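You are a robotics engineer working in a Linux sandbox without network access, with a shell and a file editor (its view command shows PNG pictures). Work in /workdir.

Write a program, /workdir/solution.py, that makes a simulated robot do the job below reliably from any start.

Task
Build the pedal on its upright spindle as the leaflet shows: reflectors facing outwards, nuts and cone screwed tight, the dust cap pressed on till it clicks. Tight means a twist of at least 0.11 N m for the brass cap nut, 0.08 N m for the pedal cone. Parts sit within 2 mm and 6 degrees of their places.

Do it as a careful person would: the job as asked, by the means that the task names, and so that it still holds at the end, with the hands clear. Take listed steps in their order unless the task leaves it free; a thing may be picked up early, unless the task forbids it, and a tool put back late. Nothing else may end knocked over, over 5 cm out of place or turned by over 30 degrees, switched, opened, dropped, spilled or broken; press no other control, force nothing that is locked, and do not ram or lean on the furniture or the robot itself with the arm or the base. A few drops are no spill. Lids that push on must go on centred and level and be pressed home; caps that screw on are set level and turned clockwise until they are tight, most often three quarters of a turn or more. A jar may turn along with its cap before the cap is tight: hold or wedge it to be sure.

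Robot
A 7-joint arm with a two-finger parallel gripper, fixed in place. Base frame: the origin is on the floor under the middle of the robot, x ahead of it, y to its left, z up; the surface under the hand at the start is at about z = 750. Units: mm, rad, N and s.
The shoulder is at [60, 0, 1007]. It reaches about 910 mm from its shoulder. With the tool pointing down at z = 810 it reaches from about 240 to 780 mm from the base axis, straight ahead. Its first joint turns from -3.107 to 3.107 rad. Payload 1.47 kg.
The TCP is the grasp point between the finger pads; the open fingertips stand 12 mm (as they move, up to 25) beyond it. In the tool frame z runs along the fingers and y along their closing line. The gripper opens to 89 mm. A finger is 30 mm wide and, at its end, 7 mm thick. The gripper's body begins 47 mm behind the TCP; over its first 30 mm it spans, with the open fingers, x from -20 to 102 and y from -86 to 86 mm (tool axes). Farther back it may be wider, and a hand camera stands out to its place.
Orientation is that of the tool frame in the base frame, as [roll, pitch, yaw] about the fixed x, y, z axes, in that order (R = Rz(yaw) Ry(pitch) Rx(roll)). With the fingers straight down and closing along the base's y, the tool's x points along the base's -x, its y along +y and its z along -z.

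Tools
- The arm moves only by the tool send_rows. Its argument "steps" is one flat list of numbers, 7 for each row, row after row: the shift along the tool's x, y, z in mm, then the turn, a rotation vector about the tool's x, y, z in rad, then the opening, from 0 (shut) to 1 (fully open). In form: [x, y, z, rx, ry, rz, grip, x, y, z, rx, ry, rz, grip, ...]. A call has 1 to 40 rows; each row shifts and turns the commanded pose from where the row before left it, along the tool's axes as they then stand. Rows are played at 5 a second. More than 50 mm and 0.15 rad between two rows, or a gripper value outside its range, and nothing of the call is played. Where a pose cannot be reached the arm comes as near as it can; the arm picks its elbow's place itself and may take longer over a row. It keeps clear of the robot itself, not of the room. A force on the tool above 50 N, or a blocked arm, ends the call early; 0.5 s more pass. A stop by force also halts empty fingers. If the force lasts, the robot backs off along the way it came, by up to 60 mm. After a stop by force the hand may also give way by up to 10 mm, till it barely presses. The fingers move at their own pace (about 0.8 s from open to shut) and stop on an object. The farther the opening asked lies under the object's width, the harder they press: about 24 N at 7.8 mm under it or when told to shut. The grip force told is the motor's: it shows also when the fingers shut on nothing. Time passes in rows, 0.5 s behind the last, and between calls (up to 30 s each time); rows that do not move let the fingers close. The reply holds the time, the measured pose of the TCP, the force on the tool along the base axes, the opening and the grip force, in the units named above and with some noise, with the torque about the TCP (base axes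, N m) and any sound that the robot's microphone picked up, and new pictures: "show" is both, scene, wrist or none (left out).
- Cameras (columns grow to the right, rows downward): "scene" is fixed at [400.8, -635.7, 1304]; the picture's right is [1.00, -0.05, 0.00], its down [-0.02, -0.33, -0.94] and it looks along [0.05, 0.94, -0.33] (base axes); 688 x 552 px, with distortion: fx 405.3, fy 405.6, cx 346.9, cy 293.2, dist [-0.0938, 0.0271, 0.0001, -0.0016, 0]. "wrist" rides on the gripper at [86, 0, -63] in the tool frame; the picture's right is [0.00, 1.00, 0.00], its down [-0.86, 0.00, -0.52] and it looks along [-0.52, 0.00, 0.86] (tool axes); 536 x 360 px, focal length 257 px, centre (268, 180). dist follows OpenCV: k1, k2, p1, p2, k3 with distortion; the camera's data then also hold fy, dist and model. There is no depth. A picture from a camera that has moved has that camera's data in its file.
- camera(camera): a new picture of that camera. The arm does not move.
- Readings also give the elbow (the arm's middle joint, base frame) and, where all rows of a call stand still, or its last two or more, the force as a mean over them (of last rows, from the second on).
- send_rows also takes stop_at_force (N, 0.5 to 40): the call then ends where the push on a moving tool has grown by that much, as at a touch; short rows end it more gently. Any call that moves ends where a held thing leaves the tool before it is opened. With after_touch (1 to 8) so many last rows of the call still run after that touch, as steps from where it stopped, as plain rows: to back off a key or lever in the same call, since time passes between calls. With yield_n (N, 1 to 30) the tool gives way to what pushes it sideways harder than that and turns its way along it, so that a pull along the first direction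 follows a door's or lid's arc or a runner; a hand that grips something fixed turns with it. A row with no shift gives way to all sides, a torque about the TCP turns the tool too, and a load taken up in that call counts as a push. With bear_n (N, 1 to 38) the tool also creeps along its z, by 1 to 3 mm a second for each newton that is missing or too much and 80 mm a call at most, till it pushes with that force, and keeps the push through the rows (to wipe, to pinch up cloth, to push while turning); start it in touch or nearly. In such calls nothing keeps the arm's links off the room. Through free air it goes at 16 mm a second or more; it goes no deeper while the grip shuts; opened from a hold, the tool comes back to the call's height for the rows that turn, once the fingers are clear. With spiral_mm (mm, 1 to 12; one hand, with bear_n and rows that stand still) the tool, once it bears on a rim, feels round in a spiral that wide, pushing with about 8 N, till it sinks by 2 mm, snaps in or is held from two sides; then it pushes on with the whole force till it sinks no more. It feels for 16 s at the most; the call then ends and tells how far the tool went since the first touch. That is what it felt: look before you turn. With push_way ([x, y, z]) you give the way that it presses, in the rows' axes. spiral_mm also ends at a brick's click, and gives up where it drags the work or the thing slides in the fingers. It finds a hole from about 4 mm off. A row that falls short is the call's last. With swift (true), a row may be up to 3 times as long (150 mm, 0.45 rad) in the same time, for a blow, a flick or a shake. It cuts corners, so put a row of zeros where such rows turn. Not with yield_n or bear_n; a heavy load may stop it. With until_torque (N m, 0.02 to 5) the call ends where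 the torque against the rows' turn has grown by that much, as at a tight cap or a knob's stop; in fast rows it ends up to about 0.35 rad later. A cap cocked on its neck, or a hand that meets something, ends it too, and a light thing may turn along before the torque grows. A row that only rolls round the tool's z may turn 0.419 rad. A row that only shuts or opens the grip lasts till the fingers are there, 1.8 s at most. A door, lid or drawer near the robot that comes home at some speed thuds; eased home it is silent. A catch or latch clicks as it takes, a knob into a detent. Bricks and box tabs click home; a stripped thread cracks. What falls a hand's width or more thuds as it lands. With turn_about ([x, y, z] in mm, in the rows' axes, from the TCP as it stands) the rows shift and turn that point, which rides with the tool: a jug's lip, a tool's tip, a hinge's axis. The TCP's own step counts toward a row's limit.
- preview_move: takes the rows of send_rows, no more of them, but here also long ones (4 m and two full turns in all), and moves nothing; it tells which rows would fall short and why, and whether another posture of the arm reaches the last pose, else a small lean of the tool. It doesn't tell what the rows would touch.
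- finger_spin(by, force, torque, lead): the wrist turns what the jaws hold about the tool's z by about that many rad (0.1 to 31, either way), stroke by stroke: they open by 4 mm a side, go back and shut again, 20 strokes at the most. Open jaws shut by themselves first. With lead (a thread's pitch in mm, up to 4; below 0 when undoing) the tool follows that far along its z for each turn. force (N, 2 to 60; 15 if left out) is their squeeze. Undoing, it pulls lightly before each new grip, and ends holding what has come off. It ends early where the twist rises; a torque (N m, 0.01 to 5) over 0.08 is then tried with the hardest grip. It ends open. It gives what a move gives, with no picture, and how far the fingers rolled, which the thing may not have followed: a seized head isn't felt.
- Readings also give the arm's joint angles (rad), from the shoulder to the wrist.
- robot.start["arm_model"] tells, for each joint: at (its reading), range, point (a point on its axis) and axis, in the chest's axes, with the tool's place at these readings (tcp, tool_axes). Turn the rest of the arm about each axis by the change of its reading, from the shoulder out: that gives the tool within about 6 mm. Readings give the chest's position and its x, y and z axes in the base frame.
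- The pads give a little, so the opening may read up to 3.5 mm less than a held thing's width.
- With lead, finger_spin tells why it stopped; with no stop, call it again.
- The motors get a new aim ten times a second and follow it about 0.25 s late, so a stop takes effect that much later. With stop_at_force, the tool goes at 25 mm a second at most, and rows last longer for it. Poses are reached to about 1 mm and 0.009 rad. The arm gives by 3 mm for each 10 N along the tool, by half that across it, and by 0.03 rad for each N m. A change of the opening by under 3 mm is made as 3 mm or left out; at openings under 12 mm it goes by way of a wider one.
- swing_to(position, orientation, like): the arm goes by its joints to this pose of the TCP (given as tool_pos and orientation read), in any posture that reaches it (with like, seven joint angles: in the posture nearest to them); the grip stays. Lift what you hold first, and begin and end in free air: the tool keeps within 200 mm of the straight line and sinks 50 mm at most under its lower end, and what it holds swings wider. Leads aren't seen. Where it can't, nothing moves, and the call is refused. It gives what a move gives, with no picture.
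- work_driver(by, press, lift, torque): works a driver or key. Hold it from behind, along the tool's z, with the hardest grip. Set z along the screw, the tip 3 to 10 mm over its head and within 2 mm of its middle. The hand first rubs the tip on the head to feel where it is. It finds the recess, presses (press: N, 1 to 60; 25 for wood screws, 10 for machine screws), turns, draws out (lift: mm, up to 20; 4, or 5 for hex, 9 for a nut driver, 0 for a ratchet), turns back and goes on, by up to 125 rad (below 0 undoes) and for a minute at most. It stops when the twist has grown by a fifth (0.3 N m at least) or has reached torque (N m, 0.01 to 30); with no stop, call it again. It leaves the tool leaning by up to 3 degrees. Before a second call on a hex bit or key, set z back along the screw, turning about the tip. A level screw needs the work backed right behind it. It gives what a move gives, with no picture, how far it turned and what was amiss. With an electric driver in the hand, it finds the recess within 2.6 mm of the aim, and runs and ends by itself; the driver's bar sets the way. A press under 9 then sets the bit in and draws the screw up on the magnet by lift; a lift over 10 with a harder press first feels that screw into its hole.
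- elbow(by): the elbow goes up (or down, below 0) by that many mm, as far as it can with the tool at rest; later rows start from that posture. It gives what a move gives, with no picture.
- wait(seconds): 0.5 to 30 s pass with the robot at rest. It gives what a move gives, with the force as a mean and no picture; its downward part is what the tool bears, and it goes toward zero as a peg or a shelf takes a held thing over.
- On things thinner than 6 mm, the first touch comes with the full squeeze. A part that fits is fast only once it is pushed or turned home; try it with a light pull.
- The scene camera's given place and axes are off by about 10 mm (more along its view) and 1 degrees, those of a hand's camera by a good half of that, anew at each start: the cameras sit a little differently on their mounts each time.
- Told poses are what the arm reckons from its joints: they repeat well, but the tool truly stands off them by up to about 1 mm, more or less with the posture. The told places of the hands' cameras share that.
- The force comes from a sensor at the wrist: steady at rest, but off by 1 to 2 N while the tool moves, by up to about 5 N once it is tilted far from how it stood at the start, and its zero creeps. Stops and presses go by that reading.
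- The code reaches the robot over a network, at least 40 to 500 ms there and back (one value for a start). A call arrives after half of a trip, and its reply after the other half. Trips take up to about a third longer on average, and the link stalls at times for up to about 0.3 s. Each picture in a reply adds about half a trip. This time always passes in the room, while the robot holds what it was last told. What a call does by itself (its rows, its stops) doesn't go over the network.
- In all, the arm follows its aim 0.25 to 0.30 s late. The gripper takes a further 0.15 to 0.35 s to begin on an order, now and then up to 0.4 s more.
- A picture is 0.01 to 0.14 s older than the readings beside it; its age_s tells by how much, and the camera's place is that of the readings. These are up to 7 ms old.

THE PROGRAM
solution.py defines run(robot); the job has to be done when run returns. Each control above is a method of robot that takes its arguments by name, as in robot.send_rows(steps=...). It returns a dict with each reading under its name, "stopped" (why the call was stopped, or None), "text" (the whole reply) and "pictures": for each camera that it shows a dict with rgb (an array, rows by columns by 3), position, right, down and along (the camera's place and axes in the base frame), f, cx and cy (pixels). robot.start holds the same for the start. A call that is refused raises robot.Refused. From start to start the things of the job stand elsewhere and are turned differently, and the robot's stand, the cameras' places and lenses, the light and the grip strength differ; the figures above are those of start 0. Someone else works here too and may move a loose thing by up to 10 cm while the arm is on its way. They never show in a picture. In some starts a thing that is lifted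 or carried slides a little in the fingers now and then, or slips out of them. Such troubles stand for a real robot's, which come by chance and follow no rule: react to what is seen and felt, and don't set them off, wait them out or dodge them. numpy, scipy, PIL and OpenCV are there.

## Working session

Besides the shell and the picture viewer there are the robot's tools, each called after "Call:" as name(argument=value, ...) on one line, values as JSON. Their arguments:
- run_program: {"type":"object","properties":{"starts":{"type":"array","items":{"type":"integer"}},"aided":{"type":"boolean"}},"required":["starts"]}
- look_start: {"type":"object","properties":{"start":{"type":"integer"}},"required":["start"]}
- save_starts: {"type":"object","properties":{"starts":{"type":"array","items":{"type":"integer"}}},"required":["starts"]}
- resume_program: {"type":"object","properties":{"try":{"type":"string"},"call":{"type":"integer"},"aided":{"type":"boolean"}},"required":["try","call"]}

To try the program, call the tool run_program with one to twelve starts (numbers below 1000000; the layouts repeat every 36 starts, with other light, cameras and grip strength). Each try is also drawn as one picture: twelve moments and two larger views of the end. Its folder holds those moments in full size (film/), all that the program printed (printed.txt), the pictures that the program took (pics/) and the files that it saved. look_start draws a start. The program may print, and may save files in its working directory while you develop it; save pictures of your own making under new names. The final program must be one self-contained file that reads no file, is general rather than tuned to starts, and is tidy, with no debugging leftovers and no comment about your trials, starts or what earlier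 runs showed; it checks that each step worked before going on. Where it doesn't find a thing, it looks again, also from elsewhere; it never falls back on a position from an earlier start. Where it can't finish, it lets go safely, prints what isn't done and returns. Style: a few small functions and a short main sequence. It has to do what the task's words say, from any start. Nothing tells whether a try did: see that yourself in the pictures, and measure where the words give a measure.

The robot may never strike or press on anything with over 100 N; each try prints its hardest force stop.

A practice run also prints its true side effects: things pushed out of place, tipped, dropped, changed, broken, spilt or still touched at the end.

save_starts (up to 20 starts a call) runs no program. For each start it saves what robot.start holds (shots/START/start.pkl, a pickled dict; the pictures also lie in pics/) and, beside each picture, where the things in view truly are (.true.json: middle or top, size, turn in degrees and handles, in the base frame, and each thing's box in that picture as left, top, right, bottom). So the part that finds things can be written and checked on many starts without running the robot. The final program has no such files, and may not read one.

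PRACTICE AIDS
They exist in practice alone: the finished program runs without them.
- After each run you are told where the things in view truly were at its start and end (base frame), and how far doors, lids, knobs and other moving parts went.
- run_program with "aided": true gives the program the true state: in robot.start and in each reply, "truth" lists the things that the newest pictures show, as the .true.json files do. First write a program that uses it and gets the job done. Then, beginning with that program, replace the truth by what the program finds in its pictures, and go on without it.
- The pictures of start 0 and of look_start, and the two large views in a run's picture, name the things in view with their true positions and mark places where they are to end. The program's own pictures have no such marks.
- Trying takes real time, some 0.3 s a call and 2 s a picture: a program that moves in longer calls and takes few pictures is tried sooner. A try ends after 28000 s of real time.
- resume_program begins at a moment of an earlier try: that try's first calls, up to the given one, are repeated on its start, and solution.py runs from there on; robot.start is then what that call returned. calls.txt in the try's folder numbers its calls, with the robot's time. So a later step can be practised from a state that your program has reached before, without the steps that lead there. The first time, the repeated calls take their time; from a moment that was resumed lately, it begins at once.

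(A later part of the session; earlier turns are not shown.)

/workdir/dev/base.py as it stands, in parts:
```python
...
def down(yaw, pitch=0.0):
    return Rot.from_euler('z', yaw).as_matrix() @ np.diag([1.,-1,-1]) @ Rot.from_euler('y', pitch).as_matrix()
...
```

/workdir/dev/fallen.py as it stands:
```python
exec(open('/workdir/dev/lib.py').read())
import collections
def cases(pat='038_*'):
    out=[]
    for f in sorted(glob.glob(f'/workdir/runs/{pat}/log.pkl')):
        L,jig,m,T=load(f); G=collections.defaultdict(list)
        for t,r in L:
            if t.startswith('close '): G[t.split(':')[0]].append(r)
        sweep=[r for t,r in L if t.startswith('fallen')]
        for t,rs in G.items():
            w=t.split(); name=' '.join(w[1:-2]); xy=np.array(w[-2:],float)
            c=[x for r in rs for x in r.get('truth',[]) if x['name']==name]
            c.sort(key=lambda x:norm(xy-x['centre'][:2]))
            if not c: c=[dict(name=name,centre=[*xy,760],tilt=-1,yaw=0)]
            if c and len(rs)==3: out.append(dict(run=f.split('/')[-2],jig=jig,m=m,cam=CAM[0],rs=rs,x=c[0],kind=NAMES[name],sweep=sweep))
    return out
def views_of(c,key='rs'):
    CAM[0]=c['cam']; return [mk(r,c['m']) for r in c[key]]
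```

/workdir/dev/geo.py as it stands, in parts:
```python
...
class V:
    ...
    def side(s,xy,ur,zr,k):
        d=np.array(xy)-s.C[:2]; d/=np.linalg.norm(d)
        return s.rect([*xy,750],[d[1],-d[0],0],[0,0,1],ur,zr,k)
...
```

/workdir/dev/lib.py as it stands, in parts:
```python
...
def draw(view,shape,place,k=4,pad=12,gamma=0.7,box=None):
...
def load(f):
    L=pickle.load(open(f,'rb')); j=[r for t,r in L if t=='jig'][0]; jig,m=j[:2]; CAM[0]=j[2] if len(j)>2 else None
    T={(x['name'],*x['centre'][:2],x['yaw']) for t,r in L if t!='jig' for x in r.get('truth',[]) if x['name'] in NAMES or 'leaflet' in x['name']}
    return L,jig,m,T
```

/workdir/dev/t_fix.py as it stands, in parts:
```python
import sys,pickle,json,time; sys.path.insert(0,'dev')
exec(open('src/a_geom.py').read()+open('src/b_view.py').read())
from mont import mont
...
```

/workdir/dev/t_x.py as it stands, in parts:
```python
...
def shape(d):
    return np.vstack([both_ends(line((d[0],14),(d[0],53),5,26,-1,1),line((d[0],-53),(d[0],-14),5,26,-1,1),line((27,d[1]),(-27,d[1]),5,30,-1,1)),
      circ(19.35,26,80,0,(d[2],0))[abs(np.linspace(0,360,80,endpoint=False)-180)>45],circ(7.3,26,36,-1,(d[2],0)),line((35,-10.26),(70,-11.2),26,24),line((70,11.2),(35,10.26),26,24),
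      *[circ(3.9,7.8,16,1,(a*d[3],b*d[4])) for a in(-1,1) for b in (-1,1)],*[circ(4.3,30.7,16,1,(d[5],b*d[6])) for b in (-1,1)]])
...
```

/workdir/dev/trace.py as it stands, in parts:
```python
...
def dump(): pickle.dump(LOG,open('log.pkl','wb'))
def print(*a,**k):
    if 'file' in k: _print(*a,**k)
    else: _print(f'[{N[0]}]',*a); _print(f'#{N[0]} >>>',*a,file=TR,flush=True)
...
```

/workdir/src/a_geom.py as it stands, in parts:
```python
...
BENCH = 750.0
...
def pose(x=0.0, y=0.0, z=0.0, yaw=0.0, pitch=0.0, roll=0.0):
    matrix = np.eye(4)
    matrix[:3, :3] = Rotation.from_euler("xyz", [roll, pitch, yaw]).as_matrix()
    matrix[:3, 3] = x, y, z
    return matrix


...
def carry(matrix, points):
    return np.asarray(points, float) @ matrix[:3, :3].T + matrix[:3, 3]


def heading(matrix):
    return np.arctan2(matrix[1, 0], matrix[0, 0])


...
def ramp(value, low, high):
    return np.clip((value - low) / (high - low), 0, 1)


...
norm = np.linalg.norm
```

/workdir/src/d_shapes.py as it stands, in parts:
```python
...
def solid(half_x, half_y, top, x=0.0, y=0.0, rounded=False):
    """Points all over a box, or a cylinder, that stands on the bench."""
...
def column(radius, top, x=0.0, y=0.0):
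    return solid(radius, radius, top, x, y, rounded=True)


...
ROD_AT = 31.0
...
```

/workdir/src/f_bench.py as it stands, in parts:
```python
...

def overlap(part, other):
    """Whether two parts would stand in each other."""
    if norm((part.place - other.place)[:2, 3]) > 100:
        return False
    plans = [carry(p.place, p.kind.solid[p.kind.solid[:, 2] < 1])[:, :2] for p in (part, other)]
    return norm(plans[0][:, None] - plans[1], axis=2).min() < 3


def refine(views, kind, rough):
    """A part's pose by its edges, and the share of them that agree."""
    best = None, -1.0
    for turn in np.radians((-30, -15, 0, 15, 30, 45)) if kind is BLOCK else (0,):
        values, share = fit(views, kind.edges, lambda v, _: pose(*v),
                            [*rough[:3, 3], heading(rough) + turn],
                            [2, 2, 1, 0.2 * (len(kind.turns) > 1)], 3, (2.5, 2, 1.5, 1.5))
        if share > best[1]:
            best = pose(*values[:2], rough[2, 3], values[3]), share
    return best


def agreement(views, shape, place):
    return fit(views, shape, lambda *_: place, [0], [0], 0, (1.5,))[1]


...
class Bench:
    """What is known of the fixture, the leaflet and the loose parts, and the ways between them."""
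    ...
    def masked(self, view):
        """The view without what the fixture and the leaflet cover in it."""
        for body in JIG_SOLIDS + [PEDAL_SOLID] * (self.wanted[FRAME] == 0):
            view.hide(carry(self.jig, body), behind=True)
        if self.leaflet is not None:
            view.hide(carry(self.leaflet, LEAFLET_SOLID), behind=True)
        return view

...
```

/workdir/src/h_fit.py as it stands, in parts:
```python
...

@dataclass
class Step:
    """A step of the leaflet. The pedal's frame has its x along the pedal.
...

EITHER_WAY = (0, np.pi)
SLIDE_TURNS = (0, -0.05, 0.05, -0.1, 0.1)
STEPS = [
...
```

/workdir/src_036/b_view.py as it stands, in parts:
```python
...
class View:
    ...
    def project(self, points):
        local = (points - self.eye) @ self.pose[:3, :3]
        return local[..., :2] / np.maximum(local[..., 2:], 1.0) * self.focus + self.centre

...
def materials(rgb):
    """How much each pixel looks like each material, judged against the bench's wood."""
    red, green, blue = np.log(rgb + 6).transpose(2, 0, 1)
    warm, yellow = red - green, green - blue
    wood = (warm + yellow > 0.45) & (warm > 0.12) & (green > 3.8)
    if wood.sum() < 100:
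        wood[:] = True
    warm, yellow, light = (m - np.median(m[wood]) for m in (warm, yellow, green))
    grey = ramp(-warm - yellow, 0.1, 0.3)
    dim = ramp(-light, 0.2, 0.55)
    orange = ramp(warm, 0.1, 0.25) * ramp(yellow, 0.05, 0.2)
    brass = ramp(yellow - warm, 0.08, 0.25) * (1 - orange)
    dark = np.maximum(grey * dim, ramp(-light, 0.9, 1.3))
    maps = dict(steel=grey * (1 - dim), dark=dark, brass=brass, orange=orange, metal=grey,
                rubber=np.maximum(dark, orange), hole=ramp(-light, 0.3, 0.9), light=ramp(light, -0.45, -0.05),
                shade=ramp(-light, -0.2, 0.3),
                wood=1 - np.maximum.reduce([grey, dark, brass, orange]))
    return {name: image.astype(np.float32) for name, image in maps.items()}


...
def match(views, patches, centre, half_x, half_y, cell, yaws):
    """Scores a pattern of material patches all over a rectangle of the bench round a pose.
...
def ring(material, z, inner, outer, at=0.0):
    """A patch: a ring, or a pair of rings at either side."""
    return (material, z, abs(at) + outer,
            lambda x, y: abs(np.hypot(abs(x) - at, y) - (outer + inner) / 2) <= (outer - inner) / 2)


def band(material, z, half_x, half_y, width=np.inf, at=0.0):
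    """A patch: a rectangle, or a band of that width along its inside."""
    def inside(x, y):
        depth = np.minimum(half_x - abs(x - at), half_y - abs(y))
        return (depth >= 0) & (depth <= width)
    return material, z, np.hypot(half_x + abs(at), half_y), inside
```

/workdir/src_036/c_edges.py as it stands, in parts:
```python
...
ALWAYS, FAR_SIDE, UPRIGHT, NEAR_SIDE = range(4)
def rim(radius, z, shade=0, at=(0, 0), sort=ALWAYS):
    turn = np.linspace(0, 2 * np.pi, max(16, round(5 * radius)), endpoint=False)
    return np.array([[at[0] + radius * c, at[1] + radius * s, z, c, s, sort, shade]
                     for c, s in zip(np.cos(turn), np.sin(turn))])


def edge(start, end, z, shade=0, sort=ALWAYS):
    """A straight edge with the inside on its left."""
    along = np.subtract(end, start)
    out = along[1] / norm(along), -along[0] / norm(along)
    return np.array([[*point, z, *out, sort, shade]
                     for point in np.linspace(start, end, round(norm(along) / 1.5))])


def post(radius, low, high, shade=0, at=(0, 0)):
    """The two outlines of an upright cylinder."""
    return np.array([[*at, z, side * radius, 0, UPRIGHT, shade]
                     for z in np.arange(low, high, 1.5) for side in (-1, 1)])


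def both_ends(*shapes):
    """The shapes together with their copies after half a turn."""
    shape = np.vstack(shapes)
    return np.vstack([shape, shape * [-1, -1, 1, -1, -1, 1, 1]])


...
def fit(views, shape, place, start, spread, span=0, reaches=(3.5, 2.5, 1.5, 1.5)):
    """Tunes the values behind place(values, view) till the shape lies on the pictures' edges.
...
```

View /workdir/pics/a.png

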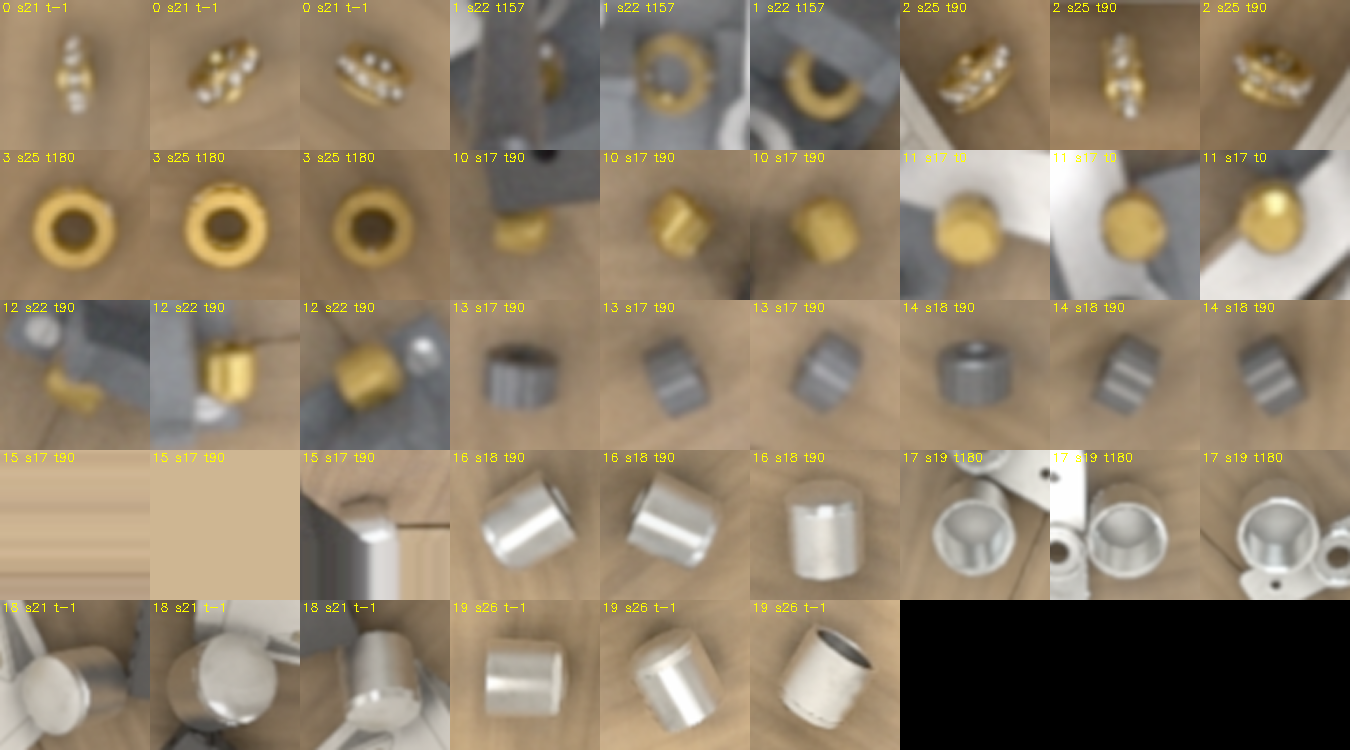

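```bash
cd /workdir && python3 - <<'E'
def sub(f,a,b,n=1):
    s=open(f).read(); assert s.count(a)>=1,(f,a); open(f,'w').write(s.replace(a,b) if n==0 else s.replace(a,b,n))
s=open('src/d_shapes.py').read()
a=s.index("@dataclass\nclass Handle")
s=s[:a]+'''def angles(end, step):
    return tuple(np.radians(np.arange(0, end, step)))


ROUND = (0.0,)
EITHER_WAY = (0, np.pi)
CROSSWISE = (np.pi / 2, -np.pi / 2)


@dataclass
class Handle:
    """Where fingers take a part: the fingertips' height, and the tool's yaws.

    A stance is the hand's lean, and how far the middle of the fingertips stands past the part.
    """
    width: float
    z: float
    yaws: tuple = angles(360, 15)
    x: float = 0.0
    stances: tuple = ((0, 0), (0, 6), (0, -6), (0, 12), (0, -12), (0.12, -12), (-0.12, 12), (0.12, -6),
                      (-0.12, 6), (0.2, 14), (-0.2, -14), (0.4, 14), (-0.4, -14), (0.6, 14), (0.8, 14))


@dataclass(eq=False)
class Kind:
    """A kind of part, as it stands or lies on the bench.

    It is put to use by a handle in its first stance; the spare handles only serve to shift it.
    Its patches are tried at all its turns, and its edges then at these guesses further on.
    A fallen part becomes another kind, posed at tilt, when it is turned till its x points down.
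    """
    name: str
    handles: list
    spares: list
    solid: np.ndarray
    edges: np.ndarray
    patches: list
    turns: tuple = ROUND
    guesses: tuple = ROUND
    lacks: np.ndarray = None
    becomes: "Kind" = None
    tilt: np.ndarray = None

    @property
    def upright(self):
        return self.becomes.upright if self.becomes else self

    @property
    def edge_frame(self):
        """A lying part's edges are given as it would stand."""
        return self.tilt if self.becomes is self.upright else np.eye(4)


def plate_edges(top):
    return both_ends(edge((44.25, -8), (44.25, 8), top), edge((40, 12.33), (16, 12.33), top),
                     edge((-16, 12.33), (-40, 12.33), top))


ROD_EDGES = both_ends(post(2.35, 25, 78, 0, (ROD_AT, 0))[::3])
BAR_PATCHES = [band("metal", 4, 19, 10, at=23), band("metal", 4, 19, 10, at=-23),
               ("wood", 2, 50, lambda x, y: (abs(x) < 44) & (abs(y - 19) < 3)),
               ("wood", 2, 50, lambda x, y: (abs(x) < 44) & (abs(y + 19) < 3)),
               ("wood", 2, 56, lambda x, y: (abs(abs(x) - 51) < 3) & (abs(y) < 12))]
CAGE = Kind(
    "ball cage", [Handle(19.1, 2)], [], column(9.6, 7),
    np.vstack([rim(9.56, 7), rim(5.76, 7)]),
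    [ring("brass", 6.5, 6.2, 9), ring("shade", 6, 0, 3.5), ring("light", 7, 6.2, 8.5),
     ring("wood", 4, 14, 17)])
FRAME = Kind(
    "frame", [Handle(66.7, 60, CROSSWISE)],
    [Handle(25, 2, EITHER_WAY), Handle(4.7, 50, x=ROD_AT), Handle(4.7, 50, x=-ROD_AT)],
    np.vstack([solid(44.3, 12.3, 4), column(12.6, 12),
               column(2.4, 83, ROD_AT), column(2.4, 83, -ROD_AT)]),
    np.vstack([plate_edges(3.3), rim(5.3, 12.2, -1), rim(12.65, 12.2, sort=FAR_SIDE), ROD_EDGES]),
    BAR_PATCHES, angles(180, 4))
BARREL = Kind(
    "barrel", [Handle(19, 35)], [], column(9.5, 57),
    np.vstack([rim(9.3, 56.8, sort=FAR_SIDE), rim(9.52, 56.2, sort=NEAR_SIDE),
               rim(5.5, 55.7, -1, sort=FAR_SIDE), rim(6.6, 56.8, -1, sort=NEAR_SIDE)]),
    [ring("steel", 56.8, 6.5, 9), ring("hole", 56, 0, 3.5), ring("wood", 56.8, 12.5, 16)])
BLOCK = Kind(
    "rubber block", [Handle(23.5, 44, EITHER_WAY)], [Handle(23, 40, CROSSWISE)], solid(12, 12, 66),
    np.vstack([rim(2.6, 65.9, -1), both_ends(edge((11, -8), (11, 8), 65.9),
                                             edge((8, 11), (-8, 11), 65.9))]),
    [band("dark", 65.9, 10, 10), band("rubber", 35, 10, 10), band("rubber", 5, 9, 9),
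     band("wood", 65.9, 19, 19, 4)], angles(90, 4), angles(90, 15))
PLATE = Kind(
    "end plate", [Handle(24.8, 1.2, EITHER_WAY)], [Handle(24.8, 6.7)],
    np.vstack([solid(44.3, 12.4, 3.5), column(12.4, 12)]),
    np.vstack([plate_edges(3.5), both_ends(rim(2.3, 3.5, -1, (ROD_AT, 0))), rim(5.3, 8.8, -1),
               rim(12.4, 12.2, sort=FAR_SIDE)]),
    BAR_PATCHES, angles(180, 4), lacks=ROD_EDGES)
NUT = Kind(
    "cap nut", [Handle(14.5, 2.5, stances=((0, -9),))], [Handle(14.5, 2.5), Handle(14.5, 6.7)],
    column(7.3, 13),
    np.vstack([rim(4.75, 13.1), post(7.27, 1, 9), rim(7.27, 9.3, sort=FAR_SIDE),
               rim(7.27, 0, sort=NEAR_SIDE)]),
    [ring("light", 13, 0, 3), ring("brass", 9, 2, 6.3), ring("wood", 5, 10.5, 13)])
CONE = Kind(
    "cone", [Handle(19, 3.5)], [Handle(19, 6.7)], column(9.5, 11),
    np.vstack([rim(9.3, 10.2, sort=FAR_SIDE), rim(3.85, 10.2, -1), rim(9.3, 0, -1, sort=NEAR_SIDE)]),
    [ring("metal", 10.5, 4.5, 8.5), ring("hole", 10, 0, 2.5), ring("shade", 10.5, 4.5, 8.5),
     ring("wood", 6, 13.5, 17)])
CAP = Kind(
    "dust cap", [Handle(30.6, 14)], [], column(15.3, 32),
    rim(14.7, 27.9),
    [ring("steel", 30, 0, 6), ring("steel", 29, 6, 13), ring("wood", 28, 19, 23)])
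KIT = {FRAME: 1, PLATE: 1, BLOCK: 2, CAP: 1, BARREL: 1, CAGE: 2, NUT: 2, CONE: 1}


# ---------------------------------------------------------------- parts that have fallen

def tipping(width, z, ways, x=0.0):
    """Handles for a hand that leans toward these ways, with its camera above or below it."""
    return [Handle(width, z, tuple(np.add(ways, np.pi * (lean < 0))), x,
                   ((lean, np.sign(lean) * max(15 - (z - 1) / abs(np.sin(lean)), 0)),))
            for lean in (0.95, -0.6)]


def lying(kind, length, radius, edges, patches, ways=EITHER_WAY, guesses=ROUND):
    """A part on its side, with its foot toward x."""
    return Kind(f"lying {kind.name}", tipping(2 * radius, radius - 3, ways),
                [Handle(2 * radius, radius - 5, EITHER_WAY)], solid(length / 2, radius, 2 * radius),
                edges, patches, angles(180, 6), guesses, None, kind,
                pose(length / 2, 0, radius, pitch=-np.pi / 2))


def inverted(side, edges, patches):
    """A round part on its head, which first has to be laid on its side."""
    kind, (half_length, _, radius) = side.becomes, side.tilt[:3, 3]
    return Kind(f"inverted {kind.name}", tipping(2 * radius, half_length - 2, angles(360, 15)),
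                [Handle(2 * radius, 5)], kind.solid, edges, patches, becomes=side,
                tilt=pose(radius, 0, half_length, pitch=-np.pi / 2))


def drum(radius, length, shade=0):
    """The edges of a cylinder as it is seen from its side."""
    return np.vstack([post(radius, 1, length, shade),
                      rim(radius, 0, sort=NEAR_SIDE), rim(radius, length, sort=NEAR_SIDE)])


def rods(z, low, high):
    """A patch: a stretch of the lying frame's two rods."""
    return "metal", z, 52, lambda x, y: (x > low) & (x < high) & (abs(abs(y) - ROD_AT) < 1.6)


FRAME_TILT = pose(41, 0, 14.4, pitch=-1.716) @ pose(yaw=np.pi / 2)
LYING_FRAME = Kind(
    "lying frame", tipping(66.7, 3.7, ROUND, -12), [Handle(66.7, 2, EITHER_WAY, 8)],
    carry(FRAME_TILT, FRAME.solid),
    np.vstack([both_ends(post(2.35, 12, 80, 0, (ROD_AT, 0)), edge((40, 12.33), (-40, 12.33), 0)[::2])]),
    [band("metal", 14, 2, 40, at=39), band("metal", 14, 4, 8, at=33), rods(5, -38, -5), rods(10, -5, 28),
     band("wood", 0, 25, 22, at=-15), band("wood", 0, 3, 40, at=-50)],
    angles(360, 4), becomes=FRAME, tilt=FRAME_TILT)
LYING_NUT = lying(NUT, 13, 7.27, np.vstack([drum(7.27, 9.3), rim(4.75, 13.1, sort=NEAR_SIDE)]),
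                  [ring("brass", 7, 0, 5), ring("wood", 7, 12, 14.5)], ROUND, angles(360, 20))
LYING_CAP = lying(CAP, 31.5, 15.3, np.vstack([post(15.3, 1, 27), rim(15.3, 0, sort=NEAR_SIDE),
                                              rim(14.7, 27.9, sort=NEAR_SIDE)]),
                  [band("metal", 15, 11, 9), band("wood", 15, 28, 24, 4)], ROUND, angles(360, 20))
FALLEN = [
    LYING_FRAME, LYING_NUT, LYING_CAP,
    lying(BLOCK, 66, 11.7, both_ends(*(post(1, 3, 63, -1, (x, 10.6)) for x in (-10.6, 10.6))),
          [band("rubber", 23, 29, 8), band("rubber", 3, 29, 8), band("wood", 12, 47, 25, 4)]),
    lying(BARREL, 57, 9.5, drum(9.5, 56.8), [band("metal", 9.5, 25, 5), band("wood", 9.5, 38, 17, 4)]),
    lying(CONE, 10.4, 9.4, drum(9.4, 10.2, -1),
          [band("metal", 9.5, 3.5, 7), band("shade", 9.5, 3.5, 7), band("wood", 9.5, 13, 15, 3)],
          guesses=angles(180, 30)),
    lying(CAGE, 7, 9.5, drum(9.5, 7), [band("shiny", 9.5, 2.5, 7), band("wood", 9.5, 11, 15, 3)],
          guesses=angles(180, 30)),
    inverted(LYING_NUT, np.vstack([rim(7.27, 13), rim(2.4, 13, -1)]),
             [ring("brass", 13, 3.5, 6.3), ring("shade", 13, 0, 1.5), ring("wood", 9, 10.5, 13)]),
    inverted(LYING_CAP, np.vstack([rim(15.3, 31.5), rim(13.5, 31.5)]),
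             [ring("metal", 31, 0, 14), ring("wood", 31, 19, 23)])]
'''
open('src/d_shapes.py','w').write(s)
sub('src/h_fit.py',"EITHER_WAY = (0, np.pi)\n","")
sub('src/b_view.py',"shade=ramp(-light, -0.2, 0.3),","shade=ramp(-light, -0.2, 0.3), shiny=np.maximum(brass, grey * (1 - dim)),")

f='src/f_bench.py'
s=open(f).read()
a=s.index("def overlap("); b=s.index("def agreement(")
s=s[:a]+'''def overlap(part, other):
    """Whether two parts would stand in each other."""
    if norm((part.place - other.place)[:2, 3]) > 100:
        return False
    plans = [carry(p.place, p.kind.solid[p.kind.solid[:, 2] < 13])[::3, :2] for p in (part, other)]
    near = norm(plans[0][:, None] - plans[1], axis=2) < 3
    return max(near.any(0).mean(), near.any(1).mean()) > 0.3


def refine(views, kind, rough):
    """A part's pose by its edges, and the share of them that agree."""
    values, share = max((fit(views, kind.edges, lambda values, _: pose(*values) @ kind.edge_frame,
                             [*rough[:3, 3], heading(rough) + guess],
                             [2, 2, 1, 0.2 * (kind.turns != ROUND)], 3, (2.5, 2, 1.5, 1.5))
                         for guess in kind.guesses), key=lambda result: result[1])
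    return pose(*values[:2], rough[2, 3], values[3]), share


'''+s[b:]
open(f,'w').write(s)
E
cat > dev/t_fall.py <<'E'
exec(open('/workdir/dev/fallen.py').read())
from PIL import Image
C=cases(sys.argv[2] if len(sys.argv)>2 else '038_*'); C.sort(key=lambda c:c['kind'].name); ims=[]
for i,c in list(enumerate(C))[int(sys.argv[1])::2]:
    V=views_of(c); b=Bench.__new__(Bench); b.jig=c['jig']; b.leaflet=None; b.wanted=dict(KIT)
    for v in V: b.masked(v)
    res=[]; at=pose(*c['x']['centre'][:2],BENCH)
    for kind in [*KIT,*FALLEN]:
        for score,rough in match(V,kind.patches,at,16,16,1,kind.turns)[:1]:
            if score>0.55:
                found,share=refine(V,kind,rough); res.append((score*share,score,share,kind,found))
    res.sort(key=lambda r:-r[0])
    print(i,c['run'][9:],c['kind'].name[-5:],c['x']['tilt'],'|',' | '.join(f"{k.name.replace('lying','L').replace('inverted','I').split()[0][0] if k.becomes else 'U'} {k.name[-4:]} {a:.2f} {s:.2f} d{norm((p-at)[:2,3]):.0f}" for m,a,s,k,p in res[:3]))
    if res:
        m,a,s,k,p=res[0]; v=V[1]; q=v.project(carry(at,[0,0,10])); h=60 if c['kind'] in(FRAME,BLOCK,BARREL) else 30
        x0=int(np.clip(q[0]-h,0,536-2*h)); y0=int(np.clip(q[1]-h,0,360-2*h))
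        im=draw(v,k.edges,p@k.edge_frame,90/h,box=(x0,y0,x0+2*h,y0+2*h)); cv2.putText(im,f"{i}",(2,11),0,0.4,(255,255,0),1); ims.append((i,im))
pickle.dump(ims,open(f'/tmp/ims{sys.argv[1]}.pkl','wb'))
E
cat > dev/two.sh <<'E'
#!/bin/sh
# two.sh script args : run halves in parallel, merge output and pictures
cd /workdir; s=$1; shift; export OMP_NUM_THREADS=1 OPENBLAS_NUM_THREADS=1; rm -f /tmp/ims?.pkl
python3 $s 0 "$@" > /tmp/o0.txt 2>&1 & python3 $s 1 "$@" > /tmp/o1.txt 2>&1; wait; cat /tmp/o0.txt /tmp/o1.txt | sort -n -s -k1,1
python3 - <<'F'
import pickle,glob,numpy as np
from PIL import Image
ims=[im for i,im in sorted((x for f in glob.glob('/tmp/ims?.pkl') for x in pickle.load(open(f,'rb'))),key=lambda x:x[0])]
if ims:
    n=1440//ims[0].shape[1]
    while len(ims)%n: ims.append(ims[0]*0)
    Image.fromarray(np.vstack([np.hstack(ims[i:i+n]) for i in range(0,len(ims),n)])).save('/workdir/pics/a.png')
F
E
chmod +x dev/two.sh; time dev/two.sh dev/t_fall.py
```

```text
0 21  cage -1 | L cage 0.77 0.54 d1 | L  nut 0.60 0.51 d2 | U  nut 0.64 0.42 d1
1 22  cage 157 | 
2 25  cage 90 | L cage 0.84 0.74 d0 | L  nut 0.69 0.52 d1 | U  nut 0.72 0.49 d1
3 25  cage 180 | U cage 0.99 0.96 d0 | I  nut 0.83 0.47 d1 | L  nut 0.78 0.49 d4
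4 17 arrel 83 | L rrel 0.77 0.41 d8 | L cage 0.66 0.34 d17 | L  cap 0.77 0.27 d14
5 18 arrel 90 | L rrel 1.00 0.59 d1 | L cage 0.86 0.43 d25 | L  cap 0.92 0.24 d12
6 19 arrel 90 | L rrel 1.00 0.67 d1 | L cage 0.83 0.48 d24 | L  cap 0.94 0.22 d11
7 24 arrel -1 | L rrel 0.98 0.57 d1 | L cage 0.75 0.38 d19 | L  cap 0.91 0.27 d13
8 25 arrel 90 | L rrel 0.94 0.70 d1 | L cage 0.76 0.38 d19 | L  cap 0.91 0.25 d13
9 26 arrel -1 | L rrel 1.00 0.61 d1 | L cage 0.78 0.41 d18 | L  cap 0.92 0.27 d11
10 17 p nut 90 | L  nut 0.94 0.59 d2 | U  nut 0.93 0.51 d1 | L cage 0.94 0.39 d2
11 17 p nut 0 | 
12 22 p nut 90 | L cage 0.76 0.48 d3 | L  nut 0.68 0.45 d0 | U  nut 0.67 0.35 d2
13 17 cone 90 | L cone 0.98 0.82 d1 | L cage 0.70 0.59 d2 | U cone 0.65 0.22 d4
14 18 cone 90 | L cone 0.96 0.76 d0 | L cage 0.65 0.45 d0 | U cone 0.70 0.28 d2
15 17 t cap 90 | L  cap 0.75 0.61 d3 | L cage 0.71 0.59 d11 | L cone 0.60 0.61 d16
16 18 t cap 90 | L  cap 1.00 0.62 d4 | U  cap 0.97 0.42 d2 | I  cap 0.93 0.28 d2
17 19 t cap 180 | I  cap 0.85 0.75 d1 | U  cap 0.89 0.59 d2 | L  cap 0.85 0.41 d4
18 21 t cap -1 | U  cap 0.70 0.44 d6 | L  cap 0.72 0.37 d5 | L cone 0.63 0.34 d16
19 26 t cap -1 | L  cap 1.00 0.75 d1 | U  cap 0.96 0.45 d3 | L cage 0.70 0.39 d14
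20 14 frame -1 | L rame 0.60 0.33 d13 | L rrel 0.56 0.18 d16
21 21 frame -1 | L rame 0.89 0.61 d1 | L  nut 0.71 0.54 d27 | U  nut 0.63 0.51 d28
22 22 frame 98 | L rame 0.95 0.80 d1 | U late 0.59 0.14 d24 | U rame 0.59 0.14 d26
23 26 frame -1 | L rame 0.94 0.78 d1
24 14 block -1 | L lock 0.99 0.31 d3 | L  cap 0.92 0.29 d19 | L rrel 0.82 0.32 d7
25 17 block 90 | L cone 0.70 0.23 d20 | L  cap 0.66 0.20 d17 | U lock 0.59 0.21 d21
26 18 block 90 | L lock 1.00 0.28 d1 | L rrel 0.80 0.33 d4 | L  cap 0.92 0.26 d19
27 18 block 90 | L  cap 0.93 0.29 d19 | L lock 1.00 0.26 d3 | L rrel 0.87 0.26 d8
28 19 block 90 | L  cap 0.92 0.35 d17 | L lock 1.00 0.22 d3 | I  cap 0.84 0.17 d18
29 19 block 90 | L cone 0.61 0.36 d18 | U rame 0.61 0.22 d1 | L rame 0.67 0.19 d7
30 21 block -1 | L  cap 0.92 0.34 d18 | L lock 0.97 0.25 d5 | L cone 0.70 0.21 d21
31 21 block -1 | L lock 1.00 0.29 d2 | L  cap 0.93 0.30 d18 | L cone 0.70 0.27 d24
32 22 block 90 | U cage 0.57 0.73 d26 | L  nut 0.62 0.50 d24 | L cage 0.72 0.38 d23
33 22 block 90 | L  cap 0.93 0.27 d17 | L lock 0.99 0.23 d5 | L rrel 0.86 0.24 d4
34 24 block -1 | L rrel 0.79 0.37 d7 | L  cap 0.92 0.28 d19 | L lock 1.00 0.24 d2
35 24 block -1 | L  cap 0.82 0.29 d18 | L lock 0.91 0.21 d2 | L cone 0.71 0.27 d25
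36 25 block 90 | L  cap 0.93 0.32 d19 | L lock 0.99 0.25 d3 | L cone 0.72 0.30 d18
37 25 block 90 | L lock 1.00 0.33 d1 | L  cap 0.92 0.29 d20 | L cone 0.68 0.23 d17
38 26 block -1 | L lock 1.00 0.45 d2 | L  cap 0.93 0.36 d19 | L rrel 0.85 0.31 d4
39 26 block -1 | L rrel 0.62 0.41 d12 | L lock 0.84 0.29 d7 | L cone 0.68 0.32 d17
real	1m10.430s
user	2m12.235s
sys	0m0.866s
```

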